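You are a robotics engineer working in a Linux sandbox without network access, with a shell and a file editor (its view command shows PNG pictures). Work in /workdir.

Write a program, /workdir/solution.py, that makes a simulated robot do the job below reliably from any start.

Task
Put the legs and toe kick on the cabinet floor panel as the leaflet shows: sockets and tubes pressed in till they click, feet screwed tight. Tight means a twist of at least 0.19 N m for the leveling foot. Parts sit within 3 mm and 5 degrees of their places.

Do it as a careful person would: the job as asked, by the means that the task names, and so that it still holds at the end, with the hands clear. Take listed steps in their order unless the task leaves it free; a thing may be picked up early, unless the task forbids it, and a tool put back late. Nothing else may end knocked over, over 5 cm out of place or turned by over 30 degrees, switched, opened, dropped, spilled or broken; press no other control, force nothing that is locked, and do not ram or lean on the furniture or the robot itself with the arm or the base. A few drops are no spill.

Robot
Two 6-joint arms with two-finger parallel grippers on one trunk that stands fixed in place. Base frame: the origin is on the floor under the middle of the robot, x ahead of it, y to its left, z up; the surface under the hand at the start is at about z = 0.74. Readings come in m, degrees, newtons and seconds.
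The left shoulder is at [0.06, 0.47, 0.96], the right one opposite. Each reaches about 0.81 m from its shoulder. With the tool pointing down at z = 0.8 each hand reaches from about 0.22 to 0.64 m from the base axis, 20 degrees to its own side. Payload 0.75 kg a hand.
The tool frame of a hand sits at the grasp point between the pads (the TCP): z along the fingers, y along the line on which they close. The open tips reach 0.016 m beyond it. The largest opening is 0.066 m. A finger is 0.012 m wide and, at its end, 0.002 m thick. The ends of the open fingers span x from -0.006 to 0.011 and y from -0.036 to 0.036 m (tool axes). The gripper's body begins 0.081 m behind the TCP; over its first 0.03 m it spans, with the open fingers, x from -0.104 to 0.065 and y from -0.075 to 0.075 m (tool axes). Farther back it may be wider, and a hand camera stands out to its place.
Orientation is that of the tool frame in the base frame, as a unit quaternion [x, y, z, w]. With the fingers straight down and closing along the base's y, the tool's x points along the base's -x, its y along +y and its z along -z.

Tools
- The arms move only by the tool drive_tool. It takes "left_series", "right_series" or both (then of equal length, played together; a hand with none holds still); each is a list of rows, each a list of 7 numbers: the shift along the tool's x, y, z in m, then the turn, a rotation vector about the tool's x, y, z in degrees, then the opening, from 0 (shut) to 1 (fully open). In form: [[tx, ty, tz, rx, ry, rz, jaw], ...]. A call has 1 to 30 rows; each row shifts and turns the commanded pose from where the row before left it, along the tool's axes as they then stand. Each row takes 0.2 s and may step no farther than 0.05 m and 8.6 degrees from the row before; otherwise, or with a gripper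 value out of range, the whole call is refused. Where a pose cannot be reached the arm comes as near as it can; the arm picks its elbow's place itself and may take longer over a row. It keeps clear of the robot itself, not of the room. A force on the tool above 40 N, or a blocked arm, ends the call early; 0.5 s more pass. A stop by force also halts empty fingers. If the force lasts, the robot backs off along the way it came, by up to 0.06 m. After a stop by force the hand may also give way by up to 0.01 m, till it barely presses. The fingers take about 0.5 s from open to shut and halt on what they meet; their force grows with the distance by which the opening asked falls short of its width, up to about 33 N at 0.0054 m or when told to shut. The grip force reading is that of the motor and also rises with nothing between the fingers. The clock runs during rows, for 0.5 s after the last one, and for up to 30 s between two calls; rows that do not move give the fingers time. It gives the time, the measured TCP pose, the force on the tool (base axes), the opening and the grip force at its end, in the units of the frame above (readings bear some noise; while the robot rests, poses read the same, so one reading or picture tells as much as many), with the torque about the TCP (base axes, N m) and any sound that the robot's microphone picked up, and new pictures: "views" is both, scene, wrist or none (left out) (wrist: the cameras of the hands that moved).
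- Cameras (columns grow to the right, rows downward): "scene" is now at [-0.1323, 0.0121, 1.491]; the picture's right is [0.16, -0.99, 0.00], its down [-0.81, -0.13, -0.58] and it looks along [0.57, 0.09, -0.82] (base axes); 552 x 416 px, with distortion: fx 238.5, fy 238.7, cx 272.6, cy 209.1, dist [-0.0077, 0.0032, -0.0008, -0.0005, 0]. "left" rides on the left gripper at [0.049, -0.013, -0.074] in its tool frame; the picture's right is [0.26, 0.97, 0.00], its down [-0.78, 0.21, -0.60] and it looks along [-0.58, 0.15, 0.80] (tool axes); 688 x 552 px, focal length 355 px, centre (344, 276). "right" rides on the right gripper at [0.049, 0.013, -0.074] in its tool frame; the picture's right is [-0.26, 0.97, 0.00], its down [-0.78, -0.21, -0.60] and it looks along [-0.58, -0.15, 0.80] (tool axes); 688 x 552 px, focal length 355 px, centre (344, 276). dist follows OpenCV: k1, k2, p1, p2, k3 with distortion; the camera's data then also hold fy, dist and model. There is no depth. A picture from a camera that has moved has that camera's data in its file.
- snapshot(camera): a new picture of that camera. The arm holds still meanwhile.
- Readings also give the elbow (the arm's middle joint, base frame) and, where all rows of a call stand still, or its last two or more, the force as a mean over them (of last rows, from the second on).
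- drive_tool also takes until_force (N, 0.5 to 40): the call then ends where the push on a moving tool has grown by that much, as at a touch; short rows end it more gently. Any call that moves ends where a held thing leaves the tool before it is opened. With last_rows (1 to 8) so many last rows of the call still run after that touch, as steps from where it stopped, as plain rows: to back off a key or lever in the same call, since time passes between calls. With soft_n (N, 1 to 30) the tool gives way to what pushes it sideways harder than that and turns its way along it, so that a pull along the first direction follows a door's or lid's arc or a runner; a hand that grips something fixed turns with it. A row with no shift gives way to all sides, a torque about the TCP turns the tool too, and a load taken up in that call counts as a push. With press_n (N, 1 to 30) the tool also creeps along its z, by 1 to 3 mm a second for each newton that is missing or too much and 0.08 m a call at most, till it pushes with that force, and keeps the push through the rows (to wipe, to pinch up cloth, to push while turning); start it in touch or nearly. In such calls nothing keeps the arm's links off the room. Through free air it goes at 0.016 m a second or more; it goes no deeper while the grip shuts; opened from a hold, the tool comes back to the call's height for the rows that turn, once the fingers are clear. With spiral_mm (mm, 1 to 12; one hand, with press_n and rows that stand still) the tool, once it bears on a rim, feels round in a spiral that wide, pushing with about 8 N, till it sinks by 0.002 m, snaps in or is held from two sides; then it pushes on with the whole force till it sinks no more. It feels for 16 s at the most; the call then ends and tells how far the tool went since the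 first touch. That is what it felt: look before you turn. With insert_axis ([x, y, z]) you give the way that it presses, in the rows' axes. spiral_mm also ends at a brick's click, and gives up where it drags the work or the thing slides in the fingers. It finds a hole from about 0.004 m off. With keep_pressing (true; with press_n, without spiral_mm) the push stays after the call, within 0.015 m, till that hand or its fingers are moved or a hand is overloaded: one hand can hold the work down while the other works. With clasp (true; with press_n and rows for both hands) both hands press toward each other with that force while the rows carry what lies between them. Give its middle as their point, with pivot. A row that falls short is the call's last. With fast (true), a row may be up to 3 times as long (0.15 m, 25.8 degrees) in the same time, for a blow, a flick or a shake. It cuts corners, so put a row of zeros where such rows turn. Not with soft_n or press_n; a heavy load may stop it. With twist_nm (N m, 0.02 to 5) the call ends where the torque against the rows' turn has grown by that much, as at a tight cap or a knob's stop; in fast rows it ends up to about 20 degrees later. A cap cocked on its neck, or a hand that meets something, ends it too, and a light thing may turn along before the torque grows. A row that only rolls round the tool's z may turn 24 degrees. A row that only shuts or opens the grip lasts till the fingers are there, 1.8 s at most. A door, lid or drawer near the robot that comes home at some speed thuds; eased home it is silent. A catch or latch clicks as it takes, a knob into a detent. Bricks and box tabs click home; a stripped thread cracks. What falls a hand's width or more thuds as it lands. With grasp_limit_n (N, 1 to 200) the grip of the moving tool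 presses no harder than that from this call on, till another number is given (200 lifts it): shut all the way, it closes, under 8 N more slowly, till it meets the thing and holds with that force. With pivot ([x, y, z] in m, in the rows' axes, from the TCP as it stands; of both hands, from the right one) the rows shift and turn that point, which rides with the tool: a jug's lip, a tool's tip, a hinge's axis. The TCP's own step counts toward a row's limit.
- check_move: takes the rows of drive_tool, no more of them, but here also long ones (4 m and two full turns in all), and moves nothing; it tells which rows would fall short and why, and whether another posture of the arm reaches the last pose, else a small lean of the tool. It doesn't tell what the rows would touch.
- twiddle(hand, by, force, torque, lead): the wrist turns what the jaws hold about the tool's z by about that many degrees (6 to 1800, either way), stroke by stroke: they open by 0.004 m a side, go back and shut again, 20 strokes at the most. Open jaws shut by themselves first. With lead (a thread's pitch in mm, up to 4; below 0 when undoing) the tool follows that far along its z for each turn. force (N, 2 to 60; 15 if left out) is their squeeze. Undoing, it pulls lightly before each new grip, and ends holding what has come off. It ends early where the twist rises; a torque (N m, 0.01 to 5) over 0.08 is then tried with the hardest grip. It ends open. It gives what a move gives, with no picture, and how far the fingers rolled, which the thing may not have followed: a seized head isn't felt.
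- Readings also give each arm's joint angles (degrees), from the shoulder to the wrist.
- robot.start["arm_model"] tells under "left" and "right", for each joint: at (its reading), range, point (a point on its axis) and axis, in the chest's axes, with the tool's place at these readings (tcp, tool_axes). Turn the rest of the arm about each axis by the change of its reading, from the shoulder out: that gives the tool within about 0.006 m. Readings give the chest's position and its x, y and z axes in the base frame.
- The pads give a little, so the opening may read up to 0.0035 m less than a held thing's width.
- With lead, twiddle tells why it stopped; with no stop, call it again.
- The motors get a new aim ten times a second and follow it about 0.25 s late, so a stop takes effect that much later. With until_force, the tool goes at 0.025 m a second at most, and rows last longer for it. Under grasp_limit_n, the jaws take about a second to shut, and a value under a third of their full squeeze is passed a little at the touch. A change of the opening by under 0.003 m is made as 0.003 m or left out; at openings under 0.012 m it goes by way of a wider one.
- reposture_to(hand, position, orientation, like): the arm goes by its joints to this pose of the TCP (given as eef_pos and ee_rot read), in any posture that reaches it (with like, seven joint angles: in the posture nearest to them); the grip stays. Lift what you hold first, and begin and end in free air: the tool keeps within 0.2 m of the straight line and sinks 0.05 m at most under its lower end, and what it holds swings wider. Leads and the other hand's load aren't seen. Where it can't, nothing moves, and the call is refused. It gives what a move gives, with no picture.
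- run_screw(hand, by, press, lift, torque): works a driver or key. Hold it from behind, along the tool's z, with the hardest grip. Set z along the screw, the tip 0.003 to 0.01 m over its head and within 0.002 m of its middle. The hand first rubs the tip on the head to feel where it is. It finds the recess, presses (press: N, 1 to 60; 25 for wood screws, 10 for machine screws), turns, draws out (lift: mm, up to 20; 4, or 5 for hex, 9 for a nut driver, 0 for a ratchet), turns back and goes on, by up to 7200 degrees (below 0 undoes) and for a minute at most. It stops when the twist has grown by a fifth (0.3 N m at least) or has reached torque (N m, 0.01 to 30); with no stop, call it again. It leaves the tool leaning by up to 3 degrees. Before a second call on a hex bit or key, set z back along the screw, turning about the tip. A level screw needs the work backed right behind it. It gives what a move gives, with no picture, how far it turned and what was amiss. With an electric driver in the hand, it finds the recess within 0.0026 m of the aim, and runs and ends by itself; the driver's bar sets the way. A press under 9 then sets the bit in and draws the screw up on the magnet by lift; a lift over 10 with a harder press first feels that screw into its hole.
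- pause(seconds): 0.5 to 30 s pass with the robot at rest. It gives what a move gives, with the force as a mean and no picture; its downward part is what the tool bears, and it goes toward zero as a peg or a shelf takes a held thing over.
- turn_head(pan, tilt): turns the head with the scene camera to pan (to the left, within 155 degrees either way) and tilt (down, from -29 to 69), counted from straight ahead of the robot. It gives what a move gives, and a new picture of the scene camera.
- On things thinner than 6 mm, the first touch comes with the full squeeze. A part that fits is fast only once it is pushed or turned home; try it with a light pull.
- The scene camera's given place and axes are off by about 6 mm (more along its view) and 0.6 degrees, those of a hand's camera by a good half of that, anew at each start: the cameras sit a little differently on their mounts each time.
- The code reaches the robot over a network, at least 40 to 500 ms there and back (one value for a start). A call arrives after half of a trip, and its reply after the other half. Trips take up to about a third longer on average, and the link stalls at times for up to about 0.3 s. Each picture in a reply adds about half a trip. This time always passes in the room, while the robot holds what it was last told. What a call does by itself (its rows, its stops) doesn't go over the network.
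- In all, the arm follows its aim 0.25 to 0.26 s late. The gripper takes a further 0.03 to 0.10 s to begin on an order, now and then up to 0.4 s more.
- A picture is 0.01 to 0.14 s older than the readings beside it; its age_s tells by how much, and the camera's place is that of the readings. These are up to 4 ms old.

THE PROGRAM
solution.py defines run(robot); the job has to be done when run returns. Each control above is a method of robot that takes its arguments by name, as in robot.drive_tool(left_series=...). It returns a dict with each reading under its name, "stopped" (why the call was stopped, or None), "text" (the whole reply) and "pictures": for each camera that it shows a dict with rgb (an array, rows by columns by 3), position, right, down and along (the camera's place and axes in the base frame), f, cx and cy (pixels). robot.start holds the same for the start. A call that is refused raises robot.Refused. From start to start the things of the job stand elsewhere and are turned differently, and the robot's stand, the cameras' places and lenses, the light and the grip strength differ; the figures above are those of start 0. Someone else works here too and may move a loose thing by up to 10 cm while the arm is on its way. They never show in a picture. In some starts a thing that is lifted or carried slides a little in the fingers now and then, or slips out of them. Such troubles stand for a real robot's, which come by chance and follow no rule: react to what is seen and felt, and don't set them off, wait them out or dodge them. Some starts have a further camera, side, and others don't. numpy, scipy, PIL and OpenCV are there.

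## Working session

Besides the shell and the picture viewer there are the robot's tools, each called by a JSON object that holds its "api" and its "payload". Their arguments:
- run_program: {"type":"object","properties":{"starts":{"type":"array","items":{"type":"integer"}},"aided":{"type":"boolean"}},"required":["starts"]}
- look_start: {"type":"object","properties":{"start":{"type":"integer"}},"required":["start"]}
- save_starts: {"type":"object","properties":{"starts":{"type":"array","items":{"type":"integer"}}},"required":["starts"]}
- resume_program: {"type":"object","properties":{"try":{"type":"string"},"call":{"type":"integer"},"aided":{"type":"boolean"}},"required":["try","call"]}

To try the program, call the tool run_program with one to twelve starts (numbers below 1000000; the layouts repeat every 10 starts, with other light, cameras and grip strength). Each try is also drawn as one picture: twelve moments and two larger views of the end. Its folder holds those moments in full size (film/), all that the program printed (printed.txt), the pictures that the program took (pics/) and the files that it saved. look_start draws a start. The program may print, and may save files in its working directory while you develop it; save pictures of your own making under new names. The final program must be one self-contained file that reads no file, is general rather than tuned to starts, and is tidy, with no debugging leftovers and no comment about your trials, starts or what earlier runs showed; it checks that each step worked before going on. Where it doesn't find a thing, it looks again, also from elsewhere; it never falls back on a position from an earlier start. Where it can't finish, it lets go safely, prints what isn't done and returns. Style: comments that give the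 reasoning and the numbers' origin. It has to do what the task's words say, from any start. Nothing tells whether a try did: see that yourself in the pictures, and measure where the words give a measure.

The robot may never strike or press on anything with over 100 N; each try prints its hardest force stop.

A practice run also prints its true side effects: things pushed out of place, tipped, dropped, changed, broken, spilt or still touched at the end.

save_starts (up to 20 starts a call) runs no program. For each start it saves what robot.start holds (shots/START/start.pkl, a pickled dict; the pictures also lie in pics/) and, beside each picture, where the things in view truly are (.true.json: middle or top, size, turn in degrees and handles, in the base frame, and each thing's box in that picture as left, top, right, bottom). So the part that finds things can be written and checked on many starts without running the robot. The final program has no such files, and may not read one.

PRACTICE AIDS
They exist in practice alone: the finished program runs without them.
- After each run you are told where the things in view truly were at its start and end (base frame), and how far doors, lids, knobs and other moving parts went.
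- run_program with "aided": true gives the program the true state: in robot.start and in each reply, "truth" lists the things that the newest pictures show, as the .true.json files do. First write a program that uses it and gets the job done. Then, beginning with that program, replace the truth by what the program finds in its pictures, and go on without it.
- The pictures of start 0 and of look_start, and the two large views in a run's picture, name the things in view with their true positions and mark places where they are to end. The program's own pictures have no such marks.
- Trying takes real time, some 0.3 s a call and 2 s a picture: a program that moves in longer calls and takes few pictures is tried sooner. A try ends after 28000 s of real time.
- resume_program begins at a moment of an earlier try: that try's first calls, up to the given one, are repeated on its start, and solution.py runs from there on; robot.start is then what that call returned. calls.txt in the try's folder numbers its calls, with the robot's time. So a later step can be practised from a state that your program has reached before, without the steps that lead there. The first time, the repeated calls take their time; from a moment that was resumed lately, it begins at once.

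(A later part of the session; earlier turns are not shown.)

```bash
cd /workdir && cat src/70_plan.py src/75_rig.py
```

```text
# ---------------------------------------------------------------------------
# Choosing grasps, and stopovers where one grasp won't do
# ---------------------------------------------------------------------------

AZIMUTHS = np.arange(0, 360, 15)
BACK_OFF = 0.06         # a hand looks at a part from this far before it takes it
STOPOVER = 4.0          # the cost of setting a part down and taking it again


def grasp(azimuth, lean, height, lead):
    """The tool in a part's frame. The pads straddle its axis, at `height` and `lead` behind the tips."""
    return turn("z", azimuth) @ shift(z=height) @ turn("y", lean) @ DOWN @ shift(x=-PAD_X, z=lead - TIP)


@lru_cache
def grasps(kind):
    """All grasps of a kind and their costs: the first index is the azimuth, the second the style."""
    lean, height, lead, cost = np.array([(lean, *hold) for lean in span(170, 10) for hold in kind.holds]).T
    poses = grasp(AZIMUTHS[:, None], lean, height * MM, lead * MM)
    clear = hand_room(poses, kind.width + 0.006, [Thing(kind, np.eye(4))]) > -0.001
    if kind is TUBE:
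        # The camera looks 30 degrees across the fingers. Seen end on, a tube hides how it leans.
        cost = cost + np.interp(np.abs(lean - 30), [10, 20, 30], [9, 3, 0])
    return poses, np.where(clear, cost, np.inf)


def effort(arm, T):
    """The cost of working at the poses T: low with the fingers down and the joints far from their ends."""
    q = arm.joints(T)
    slack = arm.slack(q)
    cost = ((angle(T[..., :3, 2], -UP) / 35) ** 2 + np.maximum(20 - slack, 0) ** 2 / 100
            + (q[..., 3] / 90) ** 2 + (q[..., 5] / 200) ** 2 + arm.qualms(q))
    return np.where(slack > 0, cost, np.inf)


def access(T, width, things):
    """The cost of getting the fingers to the poses T between the things, and the opening for it.

    They pass 8 mm from the part on each side, or 4 mm where it is crowded."""
    way = T @ shift(z=-np.linspace(0, BACK_OFF, 3))[:, None]
    openings = np.minimum(width + np.array([0.016, 0.008]), OPEN)
    room = np.array([hand_room(way, opening, things).min(0) for opening in openings])
    costs = np.where(room > 0, np.maximum(0.008 - room, 0) / 0.004, np.inf) + [[0], [1.5]]
    return costs.min(0), openings[costs.argmin(0)]


def possible(kind, pose):
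    """The costs of the grasps in which the hand stays above the table."""
    poses, costs = grasps(kind)
    T = pose @ poses
    return np.where((T[..., 2, 2] < 0) & (table_room(T, kind.width) > 0), costs, np.inf)


def rate(arm, kind, pose, rise, things):
    """The cost of each grasp of a part at `pose`, if it also has to be held `rise` higher."""
    T, costs = pose @ grasps(kind)[0], possible(kind, pose)
    live = np.isfinite(costs)
    reached = arm.slack(arm.joints(np.array([shift(z=rise) @ T[live], T[live] @ shift(z=-BACK_OFF)]))).min(0) > 0
    costs[live] += np.where(reached, effort(arm, T[live]), np.inf)
    live = np.isfinite(costs)
    if live.any():
        costs[live] += access(T[live], kind.width, things)[0]
    return costs


def hardship(world, part, things):
    """The cost of taking a loose part from among these things, the assembly and the room."""
    things = things + world.assembly + world.obstacles + [world.stand]
    return min(rate(arm, part.kind, part.pose, 0.02, things).min() for arm in world.arms)


def blindness(arm, T, point):
    """A cost for poses at which the hand's camera (38 degrees up and down) misses a seat, or even what is round it."""
    camera = T @ arm.camera()
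    return np.interp(angle(point - camera[..., :3, 3], camera[..., :3, 2]), [36, 55, 62], [0, 1.5, 8])


@dataclass
class Carry:
    """One arm takes a part with one grasp to one place."""
    cost: float
    arm: Arm
    part: Thing
    hold: np.ndarray        # the tool in the part's frame
    place: np.ndarray
    final: bool
    cant: float = 0.0       # by which the closing fingers tip the board toward the robot


def free_spots(world, things, count=30):
    """Level places on the table or the panel that are clear of everything, spread over the middle."""
    points = world.table.copy()
    inset = world.inset(points)
    points[:, 2] = np.where(inset > 0, PANEL_Z, TABLE_Z)
    points = points[(np.abs(inset) > 0.055) & (clearance(points[:, None] + 0.015 * UP, 0.062, things[1:]) > 0)]
    spots = []
    # Both arms reach best near the robot's middle line.
    for point in points[np.argsort(norm(points[:, :2] - [0.3, world.panel.middle[1] / 3]))]:
        if len(spots) < count and all(norm(point - spot) > 0.035 for spot in spots):
            spots.append(point)
    return np.array(spots)


def stopovers(world, kind, things):
    """Poses in which a part could be set down, and for each arm the least effort of each style of grasp there."""
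    spots = shift(*free_spots(world, things).T)
    places, efforts = [], {arm: [] for arm in world.arms}
    for lean in kind.rests:
        for yaw in range(0, 360, 45) if lean % 180 else [0]:
            lie = turn("z", yaw) @ kind.rest(turn("y", lean))
            places += list(spots @ lie)
            allowed = possible(kind, shift(z=TABLE_Z) @ lie)
            live = np.isfinite(allowed)
            for arm in world.arms:
                costs = np.repeat(allowed[None], len(spots), 0)
                costs[:, live] += effort(arm, shift(z=0.02) @ spots[:, None] @ lie @ grasps(kind)[0][live])
                efforts[arm] += list(costs.min(1))
    return places, np.array(list(efforts.values()))


def plan_carry(world, parts, goal, rise, later=()):
    """The first carry of the cheapest way to bring one of `parts` to the pose `goal`, or None.

    Where things are to come `later`, it ends at a stopover that they will not block."""
    arms, kind, things = world.arms, parts[0].kind, world.things() + list(later)
    holds = grasps(kind)[0]
    take = {(arm, part): rate(arm, kind, part.pose, 0.02, world.things(part)) for arm in arms for part in parts}
    # Fitting is the harder half of a carry, so its effort counts twice.
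    give = {arm: 2 * rate(arm, kind, goal, rise, world.things(*parts))
            + blindness(arm, shift(z=rise) @ goal @ holds, goal[:3, 3]) for arm in arms}
    best = Carry(np.inf, None, None, None, None, True)
    for (arm, part), costs in take.items():
        for spin in range(0, 360, kind.symmetry or 15):
            total = costs + np.roll(give[arm], -spin // 15, 0)
            if total.min() < best.cost and not later:
                best = Carry(total.min(), arm, part, holds.reshape(-1, 4, 4)[total.argmin()],
                             goal @ turn("z", spin), True)
    if best.cost < STOPOVER + 2:
        return best

    # The cheapest route over one or two stopovers, where a part may be turned about its
    # axis at will. Checking for room is slow, so only the route in the lead is checked.
    places, stay = stopovers(world, kind, things)
    sources = list(take)
    first = np.array([take[source].min(0) for source in sources])
    movers = [arms.index(arm) for arm, _ in sources]
    last = np.array([give[arm].min(0) for arm in arms])[:, None]
    checked = {}
    while True:
        direct = (stay + last).min(2)
        relay = stay + (stay + direct.min(0)[:, None]).min(1, keepdims=True) + STOPOVER
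        onward = np.minimum(direct, relay.min(2))
        totals = first[:, None] + stay[movers] + onward.min(0)[:, None] + STOPOVER
        source, index, style = np.unravel_index(totals.argmin(), totals.shape)
        if totals.min() >= best.cost:
            return best if best.arm else None
        taker = onward[:, index].argmin()
        route = [(movers[source], index), (taker, index)]
        if onward[taker, index] < direct[taker, index]:
            second = (stay[taker, :, relay[taker, index].argmin()] + direct.min(0)).argmin()
            route += [(taker, second), (direct[:, second].argmin(), second)]
        stop = next((stop for stop in route if stop not in checked), None)
        if stop is None:
            break
        checked[stop] = rate(arms[stop[0]], kind, places[stop[1]], 0.03, things)
        stay[stop] = checked[stop].min(0)
    arm, part = sources[source]
    before, after = take[arm, part][:, style].argmin(), checked[route[0]][:, style].argmin()
    return Carry(totals.min(), arm, part, holds[before, style],
                 places[index] @ turn("z", AZIMUTHS[after] - AZIMUTHS[before]), False)


def tipped(cant):
    """The board's turn about its top edge, in its own frame."""
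    return shift(z=0.08) @ turn("y", cant) @ shift(z=-0.08)


def plan_board(world, board, goal=None):
    """The cheapest carry of the board to the pose `goal`, or else to a free place; None if there is none.

    The board stands beyond the reach of upright fingers in most cases. They then
    straddle it aslant, and as they shut, it swings into line with them."""
    holds, things = grasps(BOARD)[0], world.things(board)
    best = Carry(np.inf, None, None, None, None, goal is not None)
    for arm in world.arms:
        cants = span(35, 5)
        take = np.array([rate(arm, BOARD, board.pose @ tipped(cant), 0.03, things) + (cant / 15) ** 2 for cant in cants])
        for costs, cant in zip(take, cants):
            live, pose = np.isfinite(costs), board.pose @ tipped(cant)
            if live.any():
                swings = cant == 0 or clearance(apply(pose, BOARD.outline), 0, things) > 0.005
                costs[live] += np.where(swings & (hand_room(pose @ holds[live], OPEN, [board]) > 0.002), 0, np.inf)
        if np.isinf(take).all():
            continue
        for place, cost in [(goal, 0)] if best.final else board_places(world, arm, board):
            total = take + 2 * rate(arm, BOARD, place, 0.12, things) + cost
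            index = np.unravel_index(total.argmin(), total.shape)
            if total[index] < best.cost:
                best = Carry(total[index], arm, board, holds[index[1:]], place, best.final, cants[index[0]])
    return best if best.arm else None


def board_places(world, arm, board=None, count=12):
    """Free places on the table for the board, with costs that grow as it comes near other things."""
    points = MAP[::8, ::8][grown(world.top, -0.03)[::8, ::8]]
    places = (shift(*points.T)[:, None] @ turn("z", np.arange(0, 180, 15))).reshape(-1, 4, 4)
    line = apply(places, grid([0], span(0.19, 0.038), [0]))
    cells = np.round((line - MAP[0, 0])[..., [1, 0]] / CELL)
    places, line = (each[lookup(grown(world.top, -0.03), cells).all(1)] for each in (places, line))
    others = np.concatenate([apply(thing.pose, thing.kind.outline)[::4, :2] for thing in world.things(board)[:-1]])
    room = np.minimum(cKDTree(others).query(line[..., :2])[0], -world.inset(line)).min(1)
    reach = norm((places[:, :3, 3] - arm.shoulder)[:, :2])
    # The head has to see a face of it, not just its edge.
    facing = np.abs(np.sum((places - world.head)[:, :3, 3] * places[:, :3, 0], 1))
    costs = np.where(room > 0.04, 0.5 / np.clip(room, 0.04, 0.15) + (np.abs(reach - 0.42) / 0.12) ** 4
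                     + (np.maximum(0.45 - facing, 0) / 0.1) ** 2, np.inf)
    best = np.argsort(costs)[:min(5 * count, np.isfinite(costs).sum())]
    # Nor should it bar the way to a part.
    for part in world.loose:
        near = best[norm(line[best] - part.middle).min(1) < 0.2]
        if part is not board and len(near):
            free = hardship(world, part, [])
            costs[near] += [min(hardship(world, part, [Thing(BOARD, place)]), free + 10) - free for place in places[near]]
    return [(places[index] @ turn("z", yaw), costs[index]) for index in sorted(best, key=costs.item)[:count] for yaw in (0, 180)]


def resting_place(world, arm):
    """Where the held part could be set down as it sits in the fingers."""
    kind, things = arm.load.kind, world.things()
    if kind is BOARD:
        places = np.reshape([place for place, _ in board_places(world, arm)], (-1, 4, 4))
    else:
        lies = np.array([turn("z", yaw) @ kind.rest(turn("y", lean)) @ turn("z", spin) for lean in kind.rests
                         for yaw in AZIMUTHS for spin in (AZIMUTHS if lean % 180 and not kind.symmetry else [0])])
        places = (shift(*free_spots(world, things).T)[:, None] @ lies).reshape(-1, 4, 4)
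    T = places @ inv(arm.load.pose)
    costs = np.where(table_room(T, kind.width) > 0, effort(arm, shift(z=0.03) @ T), np.inf)
    for index in np.argsort(costs)[:200]:
        if np.isfinite(costs[index] + access(T[index, None], kind.width, things)[0][0]):
            return places[index]
    raise Trouble(f"there is no room to set the {kind.name} down")


def screw_stroke(world, arm, foot):
    """The longest run of poses in which the hand can turn a foot clockwise.

    Upright fingers need only the last joint; a leg too far for that is circled with a leaning hand."""
    best = np.zeros((0, 4, 4))
    for lean in (0, 15, -15, 25, -25, 32, -32):
        # Deep in the fingers and on the tool's axis, the disc is turned without being pushed aside.
        T = at(foot) @ grasp(np.arange(360, -360, -7.5), lean, 0.027, 0.016) @ shift(x=0.001 if lean else PAD_X)
        q = arm.joints(T)
        good = (arm.slack(q) > 8) & (arm.slack(arm.joints(T @ shift(z=-0.04))) > 3) & (hand_room(T, OPEN, world.things()) > 0)
        good[1:] &= np.abs(np.diff(q, axis=0)).max(1) < 25
        labels, count = ndimage.label(good)
        if count:
            run = T[labels == np.bincount(labels[good]).argmax()]
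            spare = max(len(run) - (19 if lean else 33), 0)
            run = run[spare // 2:len(run) - (spare + 1) // 2]
            if len(run) > len(best) + 2:
                best = run
    return best


# ---------------------------------------------------------------------------
# Getting about and looking round
# ---------------------------------------------------------------------------

KIT = {SOCKET: 4, TUBE: 4, CLIP: 2, FOOT: 4}


def viewpoints(world, arm, target, distances, azimuths=range(0, 360, 20), elevations=range(35, 90, 10)):
    """Postures in which the hand's camera has the target just above the fingers, with the hand
    over the tallest part. Returns them with their cameras' distances and elevations."""
    azimuth, elevation, roll, distance = grid(azimuths, elevations, range(0, 360, 30), distances).T
    camera = (shift(*target) @ turn("z", azimuth) @ turn("y", 90 + elevation) @ shift(z=-distance)
              @ turn("z", roll) @ turn("x", -14))
    T = camera @ inv(arm.camera())
    q = arm.joints(T)
    good = (arm.slack(q) > 5) & (arm.qualms(q) < 1) & (table_room(T, OPEN) > 0.115) & (T[:, 2, 2] < -0.2)
    good[good] = world.room(arm, q[good]) > 0.015 if good.any() else False
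    return q[good], distance[good], elevation[good]


def check(stopped):
    if stopped:
        raise Trouble(stopped)


class Rig:
    def __init__(self, robot):
        self.link = Link(robot)
        self.arms = [Arm(side, self.link) for side in ("left", "right")]
        self.world = World(self.arms)

    @staticmethod
    def parking(arm):
        """Folded, high, and swung outward so that the head sees the whole table."""
        return np.array([55 * np.sign(arm.shoulder[1]), -25, 105, 0, 90, 0])

    def park(self, arm):
        if np.abs(arm.q - self.parking(arm)).max() > 5:
            self.travel(arm, self.parking(arm), alone=False)

    def travel(self, arm, q, alone=True):
        """Unless it holds something, the other arm gets out of the way first."""
        for other in self.arms:
            if alone and other is not arm and not other.load:
                self.park(other)
        way = self.world.path(arm, q) if arm.slack(q) > -3 else None
        if way is None:
            raise Trouble(f"the {arm.side} arm has no free way")
        check(arm.move(way))
        arm.confirm_aim()

    def get_bearings(self):
        """Find panel, table and board with the head, and then the arms' errors by the panel."""
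        world = self.world
        for arm in self.arms:
            # Nothing is known yet, so each hand rises and draws back before it swings.
            q = self.parking(arm)
            check(arm.move([[arm.q[0], *q[1:]], q]))
        for pan, tilt in ((12, 50), (25, 55), (0, 45), (-20, 50)):
            picture = self.link.call("turn_head", pan=pan, tilt=tilt)["pictures"]["scene"]
            view = View(picture, camera_pose(picture))
            pose = find_panel(view, [])
            if pose is not None:
                world.panel = Thing(PANEL, level(pose, PANEL_Z))
                world.head = view.pose = world.panel.pose @ inv(pose) @ view.pose
                find_room(view, world)
                board = find_board(view, world)
                if board:
                    world.loose = [board]
                    break
        else:
            raise Trouble("the panel and the board are not in sight")
        for arm in self.arms:
            self.calibrate(arm)

    def calibrate(self, arm):
        """Sight the panel in postures that differ as much as they can."""
        world, sightings = self.world, []
        postures, distances, _ = viewpoints(world, arm, world.panel.middle, (0.26, 0.32, 0.4, 0.48))
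        merit = np.exp(-distances / 0.3 - (postures[:, 3] / 130) ** 2 - (postures[:, 5] / 300) ** 2)
        novelty = np.full(len(postures), 150.0)
        pans = grid([0], [0], [0], span(8, 1), span(8, 1), span(7.5, 2.5))
        for _ in range(14 if len(postures) else 0):
            q = postures[np.argmax(merit * novelty)]
            novelty = np.minimum(novelty, norm((postures - q) * [2, 1, 1, 1, 1, 0.6]))
            if world.path(arm, q) is None:
                continue
            self.travel(arm, q)
            view = arm.look()
            seen = search([view], [world.panel], world.loose, view.pose, [0.015] * 3 + [5] * 3, pans, 4, 4)
            trace("calib", arm.side, view, world.panel, seen, view.pose, q.round())
            if seen.share > 0.6:
                sightings.append((dict(self.link.readings), inv(seen.move) @ view.pose))
                misses = arm.calibrate(sightings)
                trace("misses", misses.round(1), arm.errors[:6].round(1), arm.errors[15:18] * 1000)
                if len(sightings) == 6:
                    return
        if len(sightings) < 4:
            raise Trouble(f"the {arm.side} hand's camera does not see the panel well")

    def head_view(self):
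        return View(self.link.call("snapshot", camera="scene")["pictures"]["scene"], self.world.head)

    def look_at(self, target, arm=None, **limits):
        """A near view of the target, or None: from this arm, or else the one that gets it most easily."""
        options = []
        for looker in [arm] if arm else self.arms:
            postures, distances, elevations = viewpoints(self.world, looker, target, (0.2, 0.26, 0.34), **limits)
            if len(postures):
                eyes = (looker.tool(postures) @ looker.camera())[:, :3, 3]
                sight_lines = np.linspace(eyes, target + 0.06 * unit(eyes - target), 30, axis=1)
                free = clearance(sight_lines, 0.012, self.world.known()) > 0
                costs = distances / 0.03 + np.abs(elevations - 55) / 15 + np.abs(postures - looker.q).max(1) / 50
                options += [(cost, looker, q) for cost, q in zip(costs[free], postures[free])]
        for _, looker, q in sorted(options, key=lambda option: option[0])[:8]:
            if self.world.path(looker, q) is not None:
                self.travel(looker, q)
                return looker.look()
        return None

    def missing(self):
        """The kinds of which a part is neither fitted nor known to lie somewhere."""
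        parts = self.world.fitted + self.world.loose + [arm.load for arm in self.arms if arm.load]
        return [kind for kind, count in KIT.items() if sum(part.kind is kind for part in parts) < count]

    def survey(self):
        """Bring the world up to date: the head shows where things are, a hand's camera what they are."""
        world = self.world
        for arm in self.arms:
            self.park(arm)
        view = self.head_view()
        self.forget_moved(view)
        clues = spots(oddities(view, world, world.known()), 0.3)
        # What the head can't see lies behind the board; after that the whole table is swept.
        behind = [point for board in world.lying(BOARD) for point in
                  apply(board.pose, grid([0.08 * np.sign(board.pose[0, 0])], [0, -0.13, 0.13], [PART_HEIGHT]))]
        sweep = MAP[::40, ::40][(world.top & IN_REACH)[::40, ::40]] + PART_HEIGHT * UP
        for targets in (clues, behind, sweep):
            # One arm's side first, so that the arms take turns only once.
            for target in sorted(targets, key=lambda point: (point[1] < world.panel.middle[1], -world.inset(point))):
                if self.missing() and (targets is not clues or all(norm(target - part.middle) > 0.035 for part in world.loose)):
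                    self.name_parts(self.look_at(target))

    def forget_moved(self, view):
        """Drop from the world what the head's view shows not to be there; find the panel and the board anew."""
        world = self.world
        pose = find_panel(view, world.fitted)
        if pose is not None and np.abs(to_step(inv(world.panel.pose) @ pose) * [1, 1, 0, 0, 0, 0.004]).max() > 0.005:
            world.panel.pose = level(pose, PANEL_Z)
        board = find_board(view, world)
        for known in world.lying(BOARD) if board else []:
            known.pose = board.pose
        big = world.assembly + world.lying(BOARD)
        odd = oddities(view, world, big)
        for part in list(world.loose):
            cells = np.nonzero(norm(MAP[..., :2] - part.middle[:2]) < 0.016)
            in_sight = clearance(np.linspace(MAP[cells] + 0.03 * UP, view.eye, 200).reshape(-1, 3), 0, big) > 0
            if part.kind is not BOARD and in_sight and odd[cells].mean() < 0.3:
                trace("forgotten", part.kind.name, part.middle)
                world.loose.remove(part)

    def name_parts(self, view):
        """Add the parts that this view shows near and whole."""
        world, tried = self.world, []
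        while view and self.missing():
            near = [spot for spot in spots(oddities(view, world, world.known())) if norm(spot - view.eye) < 0.37
                    and all(norm(spot - other) > 0.03 for other in tried)
                    and view.shows(view.project(spot + grid([-0.035, 0.035], [-0.035, 0.035], [0]))).all()]
            if not near:
                break
            tried.append(min(near, key=lambda spot: norm(spot - view.eye)))
            part = identify(view, world, tried[-1], KIT)
            if part and part.kind in self.missing():
                world.loose.append(part)
```

```bash
cd /workdir && cat src/80_hand.py src/90_run.py dev/truth.py dev/wrap.py dev/faults.py
```

```text
# ---------------------------------------------------------------------------
# Taking, carrying and letting go
# ---------------------------------------------------------------------------

PADS = np.array([PAD_X, 0, 0.005])      # where the pads bear, in the tool's frame
FULL_GRIP = 200                         # lifts the limit on the squeeze


def fit_part(view, part, others, frame, sigma, scales):
    """Like fit. A clip is tried at several turns, since its ring would fit at any."""
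    spins = span(24, 8) if part.kind is CLIP else np.zeros(1)
    fits = []
    for spin in part.pose @ turn("z", spins) @ inv(part.pose):
        seen = fit([view], [part.moved(spin)], others, frame, sigma, scales)
        fits.append(replace(seen, move=seen.move @ spin))
    return max(fits, key=lambda result: result.merit)


class Handler(Rig):
    def take(self, carry):
        world, arm, part, kind = self.world, carry.arm, carry.part, carry.part.kind
        hold = tipped(carry.cant) @ carry.hold
        arm.opening = OPEN if carry.cant else access((part.pose @ hold)[None], kind.width, world.things(part))[1][0]
        self.travel(arm, arm.joints(part.pose @ hold @ shift(z=-BACK_OFF)))
        frame, sigma, moves = shift(*part.middle), [0.004, 0.004, 0.002, 0.3, 0.3, 4], steps(0.008, 0.001, span(24 * (kind is CLIP), 4))
        if kind is BOARD:
            # Seen from above, little tells how far along it the hand is.
            part.pose = self.sight_board(part, part.pose, [0.005, 0.005, 0.001, 0.3, 0.3, 1], steps(0.012, 0.002))
            frame, sigma, moves = part.pose, [0.003, 0.001, 0.001, 0.3, 0.3, 1], grid(span(0.006, 0.001), *[[0]] * 4, span(1, 1))
        view = arm.look()
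        seen = search([view], [part], world.known(part), frame, sigma, moves, blur=2)
        trace("take", kind.name, view, part, seen)
        if seen.share > 0.45:
            part.pose = seen.move @ part.pose
        elif kind is not BOARD:
            world.loose.remove(part)
            raise Trouble(f"the {kind.name} is not where it was")
        if kind is TUBE and check_ends(view, part, world.known(part)):
            raise Trouble("the tube lies the other way round")
        T = part.pose @ hold
        check(arm.slide(T @ shift(z=-0.012), exact=True) or arm.settle(T, 0.0015, 2))
        trace("at grasp", mm(inv(T) @ arm.here), arm.force)
        arm.grip(0, grasp_limit_n=FULL_GRIP)
        trace("gripped", arm.gap, arm.force)
        # The pads centre the part and lay its axis in their plane, and the board's length too.
        pose = inv(arm.here) @ part.pose @ tipped(carry.cant)
        righting = from_step([0, 0, 0, *np.degrees(np.cross(pose[:3, 2], pose[:3, 2] * [1, 0, 1]))])
        pose = shift(*PADS) @ righting @ shift(*-PADS) @ pose
        if kind is BOARD:
            pose = pose @ turn("z", wrap(heading(pose[1]), 180))
        pose[1, 3] = 0
        arm.load = replace(part, pose=pose)
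        world.loose.remove(part)
        if not arm.holds:
            raise Trouble(f"the fingers missed the {kind.name}")
        # Straight up for as long as it is on a leg or close to something.
        for _ in range(5):
            stopped = arm.slide(shift(z=0.025) @ arm.here, 0.02, rest=0)
            points = apply(arm.held.pose, kind.outline)
            if stopped or min(clearance(points, 0, world.known()), points[:, 2].min() - TABLE_Z) > 0.01:
                break
        check(stopped != "out of reach" and stopped)
        self.inspect(arm)

    def sight_board(self, board, frame, sigma, moves):
        """The board's pose as the head sees it against the panel; a hand that is over it sees it only edge on."""
        world, view = self.world, self.head_view()
        others = [thing for thing in world.loose if thing is not board] + [thing for arm in self.arms for thing in bulk(arm)]
        seen = fit([view], world.assembly, others + [board], world.panel.pose, [0.003, 0.003, 0.001, 0.1, 0.1, 0.5], (3, 2, 1.2))
        trace("head", "", view, world.assembly, seen, world.panel.pose)
        view.pose = inv(seen.move) @ view.pose
        seen = search([view], [board], world.assembly + others, frame, sigma, moves, blur=1.2)
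        trace("held", "board", view, board, seen, frame)
        if seen.share < 0.6:
            raise Trouble("the board is not where it was")
        return seen.move @ board.pose

    def inspect(self, arm):
        """Look how the load sits in the fingers. It may have slid between the pads, or turned about them."""
        if not arm.holds:
            raise Trouble(f"the {arm.load.kind.name} has slipped")
        view, part, tool, others = arm.look(), arm.held, arm.here, self.world.known()
        if part.kind is BOARD:
            frame = part.pose @ shift(*apply(inv(arm.load.pose), PADS[None])[0])
            slides = grid([0], span(0.02, 0.002), span(0.016, 0.002), span(24, 1), [0], [0])
            pose = self.sight_board(part, frame, [0.001, 0.006, 0.002, 5, 0.5, 0.5], slides)
            arm.load = replace(part, pose=inv(tool) @ pose)
            return view
        frame = part.pose @ shift(z=apply(inv(arm.load.pose), PADS[None])[0, 2])
        frame = frame @ turn("z", heading(tool[:3, 1] @ frame[:3, :3]) - 90)
        seen = fit_part(view, part, others, frame, [0.002, 0.0007, 0.003, 0.5, 2, 2], (10, 5, 2.5, 1.5))
        slides = grid(span(0.018, 0.0015), [0], span(0.018, 0.0015), [0], span(6, 3), [0])
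        for lean in (0, 15, -15, 30, -30, 45, -45, 60, -60):
            if seen.share > 0.7:
                break
            tipping = frame @ turn("y", lean) @ inv(frame)
            wider = search([view], [part.moved(tipping)], others, tipping @ frame, [0.008, 0.0007, 0.008, 0.5, 6, 4], slides, 5)
            seen = max(seen, replace(wider, move=wider.move @ tipping), key=lambda result: result.merit)
        trace("held", part.kind.name, view, part, seen, frame)
        if seen.share < 0.45:
            raise Trouble(f"the {part.kind.name} can't be made out in the fingers")
        arm.load = part.moved(inv(tool) @ seen.move)
        return view

    def bring(self, arm, place, height):
        """Carry the load to this height over a place, and return the view from there."""
        for _ in range(3):
            before, T = arm.load.pose, place @ inv(arm.load.pose)
            if (table_room(T, arm.gap) < -0.002 or hand_room(T, arm.gap, self.world.things()) < -0.003
                    or arm.slack(arm.joints(T)) < -2):
                raise Trouble(f"the {arm.load.kind.name} has slid too far in the fingers")
            self.travel(arm, arm.joints(shift(z=height) @ T))
            view = self.inspect(arm)
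            if norm(apply(arm.load.pose, arm.load.kind.corners) - apply(before, arm.load.kind.corners)).max() < 0.007:
                return view
        raise Trouble(f"the {arm.load.kind.name} keeps sliding in the fingers")

    def let_go(self, arm, width):
        """Open as far as there is room round something this wide, and back off."""
        T = arm.here
        arm.load = None
        arm.grip(access(T[None], width, self.world.things())[1][0])
        check(arm.slide(T @ shift(z=-BACK_OFF), 0.02))
        arm.confirm_aim()

    def set_down(self, arm, place):
        self.bring(arm, place, 0.03)
        T, part = place @ inv(arm.load.pose), replace(arm.load, pose=place)
        check(arm.slide(shift(z=0.008) @ T, exact=True) or arm.slide(shift(z=-0.002) @ T, 0.005, exact=True))
        if arm.held.pose[2, 3] > place[2, 3] + 0.002:
            arm.push(-3 * UP)
        trace("down", mm(inv(place) @ arm.held.pose), arm.force)
        try:
            self.let_go(arm, part.kind.width)
        finally:
            self.world.loose.append(part)

    def clear_off(self, arm):
        """Get a hand out from among the things, and rid of what it holds."""
        if not arm.holds:
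            arm.load = None
            arm.grip(arm.gap + 0.012)
        for _ in range(6):
            if self.world.room(arm, arm.q[None])[0] > 0.012 and arm.here[2, 3] > TABLE_Z + 0.07:
                break
            inward = 0.012 * unit((arm.shoulder - arm.here[:3, 3]) * [1, 1, 0])
            ways = [shift(z=0.025) @ arm.here, shift(*inward[:2], 0.025) @ arm.here, arm.here @ shift(z=-0.025)]
            for T in ways if arm.load else ways[::-1]:
                if arm.slide(T, 0.02) != "out of reach":
                    break
        try:
            if arm.load:
                self.set_down(arm, resting_place(self.world, arm))
        except Trouble:
            if arm.holds:
                self.abandon(arm)
            raise
        arm.opening = OPEN

    def abandon(self, arm):
        """Let a load that can't be stood up properly down on the nearest free place, or else on what is under it."""
        world, middle = self.world, arm.held.middle
        for spot in sorted(free_spots(world, world.things()), key=lambda spot: norm(spot - middle)):
            q = arm.joints(shift(*(spot - middle)[:2]) @ arm.here)
            if arm.slack(q) > 0 and world.path(arm, q):
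                self.travel(arm, q)
                break
        T = arm.here
        while arm.slack(arm.joints(T)) > -3 and world.room(arm, arm.joints(T[None]))[0] > 0.001:
            T = shift(z=-0.002) @ T
        arm.slide(T)
        self.let_go(arm, arm.load.kind.width)


def run(robot):
    job = Job(robot)
    job.work()
    job.leave()
KINDS={'socket':SOCKET,'tube':TUBE,'clip':CLIP,'foot':FOOT,'board':BOARD,'panel':PANEL}
def true_thing(t):
    k=KINDS[t['name'].split()[-1]];c=t['centre'];y=t['yaw']
    if k is PANEL: return Thing(k,shift(c[0],c[1],PANEL_Z)@turn('z',y+90))
    if k is TUBE and t['tilt']>45: R=turn('z',y-90)@turn('y',90)
    elif k is CLIP: R=turn('z',y+90)
    elif k is BOARD: R=turn('z',y+90)
    else: R=turn('z',y)
    return Thing(k,shift(c[0],c[1],t['foot_top_z'][0])@k.rest(R))
def true_world(layout,arms=()):
    import json,glob
    T={}
    for st in (layout,layout+10):
      for f in glob.glob(f'/workdir/shots/{st}/pics/*.true.json'):
        for t in json.load(open(f))['things']:
            if not any(k[0]==t['name'] and np.hypot(k[1]-t['centre'][0],k[2]-t['centre'][1])<.02 for k in T): T[(t['name'],*t['centre'][:2])]=t
    W=World(list(arms));A=[true_thing(t) for t in T.values()];W.panel=[a for a in A if a.kind is PANEL][0];W.loose=[a for a in A if a.kind is not PANEL]
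    W.obstacles=[Thing(Kind('leaflet',[Block((340,450),(130,540),(-18,270),WHITE)]),W.panel.pose)]
    W.table=grid(np.arange(.26,.8,.02),np.arange(-.35,.8,.02),[TABLE_Z]);return W


# ---- dev wrapper: logs every call ----
import pickle as _pk, traceback as _tb, time as _time, glob as _glob, io as _io
np.set_printoptions(precision=4,suppress=True,linewidth=200)
_OUT=open('out.txt','w');_N=[0];_T=[0.]
def P(*a): print(f'[{_N[0]} {_T[0]:.0f}s]',*a,file=_OUT,flush=True)
def mm(T): return (to_step(T)*[1000,1000,1000,1,1,1]).round(1)
def save(v,things,others=(),tag=''):
    im=(255*(np.clip(v.rgb[...,::-1],0,255)/255.)**.7).astype(np.uint8).copy();im[v.hidden]=im[v.hidden]*.85+[25,0,0]
    if things:
        e=expected_edges(v,things,others,5);g=find_edges(v,e,1.2)
        for u,k in zip(v.project(e.points),g): cv2.circle(im,tuple((u*16).astype(int)),14,(0,255,0) if abs(k)<1.2 else (0,0,255),-1,cv2.LINE_AA,4)
    cv2.putText(im,f'{_N[0]} {tag}',(5,20),0,.7,(0,255,255),2);cv2.imwrite(f'd{_N[0]:04d}{tag}.jpg',im)
_JOB=[None]
def trace(*w):
    if len(w)>4 and isinstance(w[2],View):
        tag,name,v,th,f=w[:5];th=th if isinstance(th,list) else [th];F=w[5] if len(w)>5 else shift(*th[0].middle);J=_JOB[0]
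        others=[t for t in J.world.known() if not any(t is x or (t.kind is x.kind and norm(t.middle-x.middle)<.012) for x in th)]+[a.held for a in J.arms if a.load and tag!='held']
        save(v,[t.moved(f.move) for t in th],others,tag);P(tag,name,'share %.2f n %d'%(f.share,f.found),mm(inv(F)@f.move@F),*w[6:])
    else: P(*w)
    if w[0]=='TROUBLE':
        _TR[0]+=1
        if _TR[0]>=MAX_TROUBLE: raise RuntimeError('too many troubles')
_TR=[0];MAX_TROUBLE=6
def stop_at(n):
    global SEATS
    SEATS=SEATS[:n]
class _Pk(_pk.Pickler):
    def persistent_id(s,o):
        if isinstance(o,Kind) and globals().get(o.name.upper()) is o: return o.name.upper()
        if isinstance(o,Link): return 'link'
        if isinstance(o,(Job,World,Thing,Kind,Block,Ring,Arm)): return None
def _enc(o):
    if isinstance(o,Kind) and globals().get(o.name.upper()) is o: return ('@g',o.name.upper())
    if isinstance(o,Link): return ('@link',)
    if type(o).__name__ in('Job','World','Thing','Kind','Block','Ring','Arm'): return ('@o',type(o).__name__,{k:_enc(v) for k,v in vars(o).items() if not(isinstance(o,World) and k=='arms') and not(isinstance(o,Job) and k=='errors')})
    if isinstance(o,list): return [_enc(x) for x in o]
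    if isinstance(o,dict): return ('@d',[[_enc(k),_enc(v)] for k,v in o.items()])
    return o
def _dec(o,link):
    if isinstance(o,list): return [_dec(x,link) for x in o]
    if isinstance(o,tuple) and len(o) and isinstance(o[0],str):
        if o[0]=='@g': return globals()[o[1]]
        if o[0]=='@link': return link
        if o[0]=='@d': return {_dec(k,link):_dec(v,link) for k,v in o[1]}
        if o[0]=='@o': x=object.__new__(globals()[o[1]]);vars(x).update({k:_dec(v,link) for k,v in o[2].items()});o[1]=='Kind' and x.__post_init__();return x
    return o
def checkpoint(J): _pk.dump(_enc(J),open(f'state{_N[0]:04d}.pk','wb'));P('checkpoint')
def resumed(robot,run,call):
    d=sorted(_glob.glob(f'/workdir/runs/{run}*'))[0];link=Link(robot);J=_dec(_pk.load(open(f'{d}/state{call:04d}.pk','rb')),link);_JOB[0]=J;_N[0]=call;J.world.arms=J.arms
    link.readings.update(robot.start)
    for n,k,r in _calls(d,call): link.readings.update({a:b for a,b in r.items() if a!='pictures'})
    return J
def _calls(d,call):
    f=open(d+'/log.pk','rb')
    while True:
        try: n,k,r=_pk.load(f)
        except EOFError: return
        if r.get('N',0)>call: return
        yield n,k,r
class _Logged:
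    def __init__(s,robot):
        s._r=robot;s.start=robot.start;s.Refused=robot.Refused;s._f=open('log.pk','wb');s._put('start',{},robot.start)
    def _put(s,name,k,r):
        r=dict(r);r['N']=_N[0];_T[0]=r.get('time',_T[0]);r['pictures']={c:dict(p,rgb=cv2.imencode('.png',p['rgb'],[cv2.IMWRITE_PNG_COMPRESSION,1])[1]) for c,p in r.get('pictures',{}).items()}
        _pk.dump((name,k,r),s._f);s._f.flush()
    def __getattr__(s,name):
        def f(**k):
            _N[0]+=1
            try: r=getattr(s._r,name)(**k)
            except s.Refused as e:
                _N[0]-=1;P('REFUSED',name,e);raise
            s._put(name,k,r)
            if name=='snapshot' and _JOB[0] and _JOB[0].done<len(SEATS) and 'truth' in r:
                if SEATS[_JOB[0].done].kind is FOOT: _leg(r)
                if SEATS[_JOB[0].done].kind is BOARD: _brd(r)
            return r
        return f
def _brd(r):
    T=r['truth'];T=T['things'] if isinstance(T,dict) else T
    P('   true',*[(t['name'].split()[-1],t['centre'],int(t['yaw']),t['tilt']) for t in T if t['name'].split()[-1] in('board','clip','panel')])
def _leg(r):
    J=_JOB[0];c=(J.world.panel.pose@SEATS[J.done].pose)[:2,3];T=r['truth'];T=T['things'] if isinstance(T,dict) else T
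    T=sorted([t for t in T if norm(np.array(t['centre'][:2])-c)<.035 and ('socket' in t['name'] or 'foot' in t['name'])],key=lambda t:t['name'])
    C=[t['yaw'] for t in (r['truth']['things'] if isinstance(r['truth'],dict) else r['truth']) if 'clip' in t['name'] and norm(np.array(t['centre'][:2])-c)<.035]
    if len(T)==2: P('   true','sock t%d'%T[0]['tilt'],T[0]['foot_top_z'],'foot',T[1]['centre'],'y%d'%T[1]['yaw'],C or '')
_run=run;_init=Rig.__init__
def _new(s,robot): _init(s,robot);_JOB[0]=s
Rig.__init__=_new
def run(robot):
    t=_time.time()
    try: _run(_Logged(robot))
    except Exception: P(_tb.format_exc());print('CRASH',_tb.format_exc()[-90:])
    P('real %.0f cpu %.0f'%(_time.time()-t,_time.process_time()))
# ---- dev fault injection, by start number ----
import os as _os
_START=int(_os.getcwd().split('start')[-1]) if 'start' in _os.getcwd() else -1
PRY={33:11,34:12}
_ri=Job.run_in;_cnt=[0]
def _run_in(s,arm,poses):
    _ri(s,arm,poses)
    if PRY.get(_START)==s.done:
        _cnt[0]+=1
        if _cnt[0]==2:
            arm.grip(0,grasp_limit_n=30);T=arm.here;c=(s.world.panel.pose@SEATS[s.done].pose)[:3,3];d=unit(T[:3,1]*[1,1,0]);piv=shift(*(c[:2]+.028*d[:2]),PANEL_Z)
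            P('INJECT pry',arm.follow(piv@from_step(np.outer(np.linspace(0,13,5),[0,0,0,*np.cross(UP,d)]))@inv(piv)@T,.005))
Job.run_in=_run_in
```

```bash
cd /workdir && sed -n 1,290p src/85_job.py
```

```text
# ---------------------------------------------------------------------------
# The job
# ---------------------------------------------------------------------------

# Heights of a part's origin over the panel (m): where it meets its seat's rim, and where it is home.
ENTRY = {SOCKET: 0.0, TUBE: 0.028, CLIP: 0.091, FOOT: 0.091, BOARD: 0.024}
HOME = {SOCKET: -0.011, TUBE: 0.005, CLIP: 0.028, FOOT: 0.071, BOARD: 0.0}
# A part is looked at from this far over its seat; a tube from higher, lest its end vanish against the black socket.
HOVER = {SOCKET: 0.025, TUBE: 0.045, CLIP: 0.025, FOOT: 0.025, BOARD: 0.09}
STEP_LEAD = 0.003 * 7.5 / 360      # the thread's pitch is 3 mm, and a stroke's poses are 7.5 degrees apart
# The wrist's reading includes up to 0.15 N m of its own friction; this leaves half as much again as the 0.19 asked for.
TIGHT = 0.44
BOARD_X = -0.1125       # its slots then have the tongues in their middle

# The leaflet's order. The rear legs come first in each step, so that no arm has to reach over the front ones.
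SEATS = [Thing(kind, shift(*np.multiply(leg, MM), HOME[kind])) for kind in (SOCKET, TUBE, CLIP, FOOT)
         for leg in (LEGS[:2] if kind is CLIP else LEGS[2:] + LEGS[:2])] + [Thing(BOARD, shift(x=BOARD_X))]


def describe(seat):
    x, y = seat.pose[:2, 3]
    return f"the {seat.kind.name}" + (f" at the {'front' if x < 0 else 'rear'} {'left' if y > 0 else 'right'}" if y else "")


def leanings(shifts):
    """The steps of a foot whose leg tips over its socket's edge, so that the foot moves aside by these shifts.

    The foot's middle is 88 mm over the panel, and the edge 28 mm from the axis."""
    tips = np.degrees(shifts[..., ::-1] * [-1, 1] / 0.088)
    return np.concatenate([shifts, 0.22 * norm(shifts)[..., None], tips, 0 * tips[..., :1]], -1)


class Job(Handler):
    def __init__(self, robot):
        super().__init__(robot)
        self.errors = (Trouble, robot.Refused)
        self.done = 0           # how many of SEATS are finished
        self.cleared = []       # things that have been moved out of the way once
        self.threaded = False   # whether the foot in work is on its thread

    @property
    def caught(self):
        """Whether the part in work is on its thread, or has clicked and not popped out since."""
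        return self.threaded or self.link.heard.rfind("snap") > self.link.heard.rfind("pop")

    # -- Seeing the seats

    def sight_assembly(self, view, near, but=None):
        """The panel's pose as the view has it round the pose `near`. It lies loose and may have slid."""
        world = self.world
        things = [world.panel] + [part.moved(world.panel.pose) for part in world.fitted if part is not but]
        others = world.loose + [arm.held for arm in self.arms if arm.load] + ([but.moved(world.panel.pose)] if but else [])
        seen = fit([view], things, others, at(near), [0.003, 0.003, 0.001, 0.15, 0.15, 0.5], (6, 3, 2, 1.2))
        if seen.share < 0.7:
            wider = search([view], things, others, at(near), [0.02, 0.02, 0.001, 0.15, 0.15, 3],
                           steps(0.024, 0.002, span(4, 2)), blur=4)
            seen = max(seen, wider, key=lambda result: result.merit)
        trace("seat", "", view, things, seen, at(near))
        if seen.sought < 25:
            return world.panel.pose     # the view shows next to nothing of it
        if seen.share < 0.45:
            raise Trouble("the panel is not where it was")
        pose = seen.move @ world.panel.pose
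        world.panel.pose = level(pose, PANEL_Z)
        return pose

    def sight_part(self, view, part):
        """Where the view shows a part of the assembly, or None. Notes in `part` how it sits on the panel."""
        world, kind = self.world, part.kind
        panel = self.sight_assembly(view, world.panel.pose @ part.pose, but=part)
        thing = part.moved(panel)
        others = [other.moved(panel @ inv(world.panel.pose)) for other in world.known() if other.kind is PANEL
                  or norm(other.middle - part.moved(world.panel.pose).middle) > 1e-6]
        frame = thing.pose @ shift(z=kind.middle[2])
        sigma = [0.001, 0.001, 0.004, 0.7, 0.7, 6 if kind is CLIP else 0.7]
        seen = fit_part(view, thing, others, frame, sigma, (8, 4, 2, 1.2))
        if seen.share < 0.7:
            heights = np.arange(HOME[kind], ENTRY[kind] + 0.001, 0.001) - part.pose[2, 3]
            moves = grid(span(0.002, 0.001), span(0.002, 0.001), heights, [0], [0], [0])
            if kind is FOOT:
                moves = np.vstack([moves, leanings(grid(span(0.033, 0.0015), span(0.033, 0.0015)))])
            wider = search([view], [thing], others, frame, [0.003, 0.003, 0.01, 2, 2, 10], moves, blur=4)
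            seen = max(seen, wider, key=lambda result: result.merit)
        trace("part", kind.name, view, thing, seen, frame)
        if seen.share < 0.4:
            return None
        part.pose = inv(panel) @ seen.move @ thing.pose
        return seen.move @ thing.pose

    def examine(self, seat, arm=None):
        """How far the part in work is off its seat, as a step. It is looked at from up to three sides."""
        world, part = self.world, self.world.fitted[-1]
        for azimuth in ([None] if arm else []) + [0, 120, 240]:
            view = arm.look() if azimuth is None else self.look_at(part.moved(world.panel.pose).middle,
                                                                   azimuths=span(60, 20) + azimuth)
            if view and self.sight_part(view, part) is not None:
                off = to_step(inv(seat.pose) @ part.pose)
                off[3:] = angle(part.pose[:3, 2], UP), 0, wrap(heading(part.pose[:3, 0]), part.kind.symmetry or 1e-9)
                trace("off", (off * [1000, 1000, 1000, 1, 1, 1]).round(1))
                return off
        if not self.caught:
            world.fitted.pop()
        raise Trouble(f"{describe(seat)} is not in its place")

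    # -- Getting a part into its seat

    def lower(self, arm, rim):
        """Set the held part on the pose `rim`, correcting sideways while there is air under it."""
        T = rim @ inv(arm.load.pose)
        for height in (0.011, 0.006, 0.004, 0.003):
            check(arm.slide(shift(z=height) @ T, exact=True))
            miss = (arm.held.pose - rim)[:3, 3]
            if height < 0.01 and (norm(miss[:2]) < 0.0008 or miss[2] < 0.001):
                break
        trace("over", mm(inv(at(rim)) @ at(arm.held.pose)))
        check(arm.slide(shift(z=-0.002) @ T, exact=True))

    def wiggle_in(self, arm, rim):
        """Press lightly and stir, so that the chamfers lead the part in. Tells whether it sank.

        The panel slides at about 6 N, so the stirring stays at half of that."""
        def depth():
            trace("wiggle", mm(inv(rim) @ arm.held.pose), arm.force)
            return rim[2, 3] - arm.held.pose[2, 3]

        circle = np.radians(np.arange(12) * 60)
        for sideways in (0, 1.8, 3):
            stir = sideways * np.stack([np.cos(circle), np.sin(circle), 0 * circle], 1)
            check(arm.push(np.vstack([0 * UP, *stir[:12 * bool(sideways)], 0 * UP]) - 5 * UP))
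            if 0.0015 < depth() < 0.004:
                check(arm.push(-11 * UP))       # it has found the hole, but is a tight fit
            if depth() > 0.004:
                return True
        return False

    def enter(self, arm, place):
        """Get the held part started in its seat, posed at `place` on the panel. Returns the seat as seen."""
        rise = ENTRY[arm.load.kind] - HOME[arm.load.kind]
        for offset in [(0, 0), (0, 0), (2, 0), (-2, 0), (0, 2), (0, -2)]:
            goal = self.world.panel.pose @ place
            goal = self.sight_assembly(self.bring(arm, goal, HOVER[arm.load.kind] + rise), goal) @ place
            rim = shift(*np.multiply(offset, MM), rise) @ goal
            self.lower(arm, rim)
            if self.wiggle_in(arm, rim):
                return goal
            arm.push(0 * UP, rest=0)
            check(arm.slide(shift(z=0.02) @ arm.here, 0.02, rest=0))
        raise Trouble(f"the {arm.load.kind.name} does not go in")

    def press(self, arm, most):
        """Push down harder and harder, till it clicks."""
        clicks = self.link.heard.count("snap")
        for force in np.arange(12, most + 1, 6):
            stopped = arm.push(-force * UP)
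            trace("push", force, arm.here[:3, 3], arm.force, "snap" * (self.link.heard.count("snap") - clicks), stopped and stopped[:60])
            if self.link.heard.count("snap") > clicks or stopped:
                break
        arm.push(0 * UP)

    def slide_on(self, arm, place):
        """Lower a clip along its tube, and aim its tongue just before it lands."""
        goal = self.world.panel.pose @ place
        for height in (0.008, -0.002):
            x, y = arm.held.pose[:2, 3]
            check(arm.slide(shift(x - goal[0, 3], y - goal[1, 3], height) @ goal @ inv(arm.load.pose), exact=True))
            trace("slid", mm(inv(goal) @ arm.held.pose), arm.force)
            if height > 0:
                goal = self.sight_assembly(self.inspect(arm), goal) @ place
        arm.push(-4 * UP)
        arm.push(0 * UP)

    def install(self, carry, seat):
        world, arm, kind = self.world, carry.arm, seat.kind
        place = inv(world.panel.pose) @ carry.place
        if kind is BOARD:
            self.hang(arm, seat)
        else:
            goal = self.enter(arm, place)
        if kind is TUBE:
            # It has dropped in askew, as the arm gives unevenly; it would jam if pressed like that.
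            arm.push(0 * UP, rest=0)
            check(arm.slide(shift(z=min(arm.held.pose[2, 3] - goal[2, 3], 0.007)) @ goal @ inv(arm.load.pose)))
            trace("straight", mm(inv(goal) @ arm.held.pose), arm.force)
        if kind in (SOCKET, TUBE):
            self.press(arm, 30)     # from about 33 N on it slides in the fingers
        elif kind is CLIP:
            self.slide_on(arm, place)
        else:
            arm.push(0 * UP)
        height = (inv(world.panel.pose) @ arm.held.pose)[2, 3]
        try:
            self.let_go(arm, kind.width)
        finally:
            world.fitted.append(seat.moved(shift(z=max(height - HOME[kind], 0) * (not self.caught))))

    # -- Finishing a part that is in its seat

    def easiest(self, frame, holds, opening, things, costs=0):
        """The arm that most easily takes one of these poses in the frame, coming along its fingers; and that pose."""
        way = frame @ holds @ shift(z=-np.linspace(0, BACK_OFF, 4))[:, None]
        room = hand_room(way, opening, things).min(0)
        costs = costs + np.where(room > 0, np.maximum(0.005 - room, 0) / 0.002, np.inf)
        costs = costs + [effort(arm, way[0]) + effort(arm, way[-1]) + np.nan_to_num(norm(arm.joints(way[0]) - arm.q)) / 200
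                         for arm in self.arms]
        if np.isinf(costs).all():
            raise Trouble("no hand can get there")
        side, index = np.unravel_index(costs.argmin(), costs.shape)
        return self.arms[side], holds[index]

    def poke(self, part):
        """Press on a part's top, or into its mouth, with the shut fingers: there nothing can slide."""
        world, top = self.world, part.kind.corners[:, 2].max()
        frame = at(world.panel.pose @ part.pose)
        arm, hold = self.easiest(shift(z=0.012) @ frame, grasp(AZIMUTHS[:, None], span(35, 5), top, 0).reshape(-1, 4, 4),
                                 0.0, world.things())
        self.travel(arm, arm.joints(shift(z=0.04) @ frame @ hold))
        pose = self.sight_part(arm.look(), part)
        if pose is None:
            raise Trouble(f"the {part.kind.name} can't be seen from above")
        T = at(pose @ shift(z=top)) @ shift(z=-top) @ hold
        arm.grip(0, grasp_limit_n=FULL_GRIP)
        check(arm.descend(shift(z=0.003) @ T, 0.0015)
              or arm.slide(shift(z=-0.002 if part.kind is FOOT else -0.026) @ T, 0.005, exact=True))
        self.press(arm, 24 if part.kind is FOOT else 36)        # the robot stops at 40 N
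        check(arm.slide(shift(z=0.04) @ T))
        arm.grip(OPEN)
        return arm

    def straddle(self, foot):
        """Bring open fingers round a foot. Returns the arm, and the poses of a stroke about the leg's axis."""
        world = self.world
        strokes = {arm: screw_stroke(world, arm, world.panel.pose @ foot.pose) for arm in self.arms}
        arm = max(strokes, key=lambda arm: len(strokes[arm]))
        stroke = inv(at(world.panel.pose @ foot.pose)) @ strokes[arm]
        trace("screw", arm.side, len(stroke))
        if len(stroke) < 6:
            raise Trouble("no hand can turn the foot")
        arm.opening = OPEN
        self.travel(arm, arm.joints(at(world.panel.pose @ foot.pose) @ stroke[0] @ shift(z=-0.045)))
        pose = self.sight_part(arm.look(), foot)
        if pose is None:
            raise Trouble("the foot can't be made out")
        stroke = at(pose @ shift(z=0.027)) @ shift(z=-0.027) @ stroke
        check(arm.slide(stroke[0] @ shift(z=-0.018), exact=True) or arm.descend(stroke[0]))
        return arm, stroke

    @staticmethod
    def twist(arm, poses):
        """Turn the hand through poses that begin where it is: by its last joint alone if it is upright."""
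        if angle(poses[0, :3, 2], -UP) < 5:
            return arm.roll(arm.joints(poses)[-1, 5] - arm.joints(poses)[0, 5])
        return arm.follow(poses, 0.02, exact=True)

    def run_in(self, arm, poses):
        """One quick stroke. Sockets are only a push fit, and a few newtons sideways
        on the foot rock them loose; so the squeeze is light."""
        arm.grip(0, rest=1, grasp_limit_n=5)
        stopped = arm.push(-3 * UP, rest=0) or self.twist(arm, poses)
        # So light a hold may count as lost; that only ends the stroke.
        check(stopped and "left the tool" not in stopped and stopped)

    def tighten(self, arm, poses):
        """One stroke in small steps, till the wrist feels enough twist. Tells whether it did."""
        # The pads slip at about 0.034 N m for each newton of squeeze, which caps the twist at 0.6 N m.
        arm.grip(0, rest=1, grasp_limit_n=18)
        check(arm.push(-6 * UP, rest=0))
        for step in zip(poses[:-1], poses[1:]):
            check(self.twist(arm, np.array(step)))
            torque = self.link.readings[arm.side + "_wrist_torque"] @ -arm.here[:3, 2]
            trace("tighten", round(torque, 2), self.link.readings[arm.side + "_grasp_force"], arm.force, arm.q[5].round(1))
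            if torque > TIGHT:
                return True
        return False

    def screw(self, foot, seat):
        """Turn a foot till it is tight, or till its leg begins to lean. Tells whether it is tight.

        Pads that slip on round a stuck foot roll off it sideways and lever the leg out. So quick strokes
        end 1 mm short of home, by the pictures and by the turns counted, or as soon as the two disagree."""
        arm, stroke = self.straddle(foot)
        self.threaded, tight = True, False
        seen = counted = foot.pose[2, 3] - HOME[FOOT]
        for _ in range(40):
            count = int((counted - 0.001) / STEP_LEAD)
            quick = count > 5 and seen < counted + 0.0015
            poses = stroke[:count + 1 if quick else 9]
            if quick:
                self.run_in(arm, poses)
```

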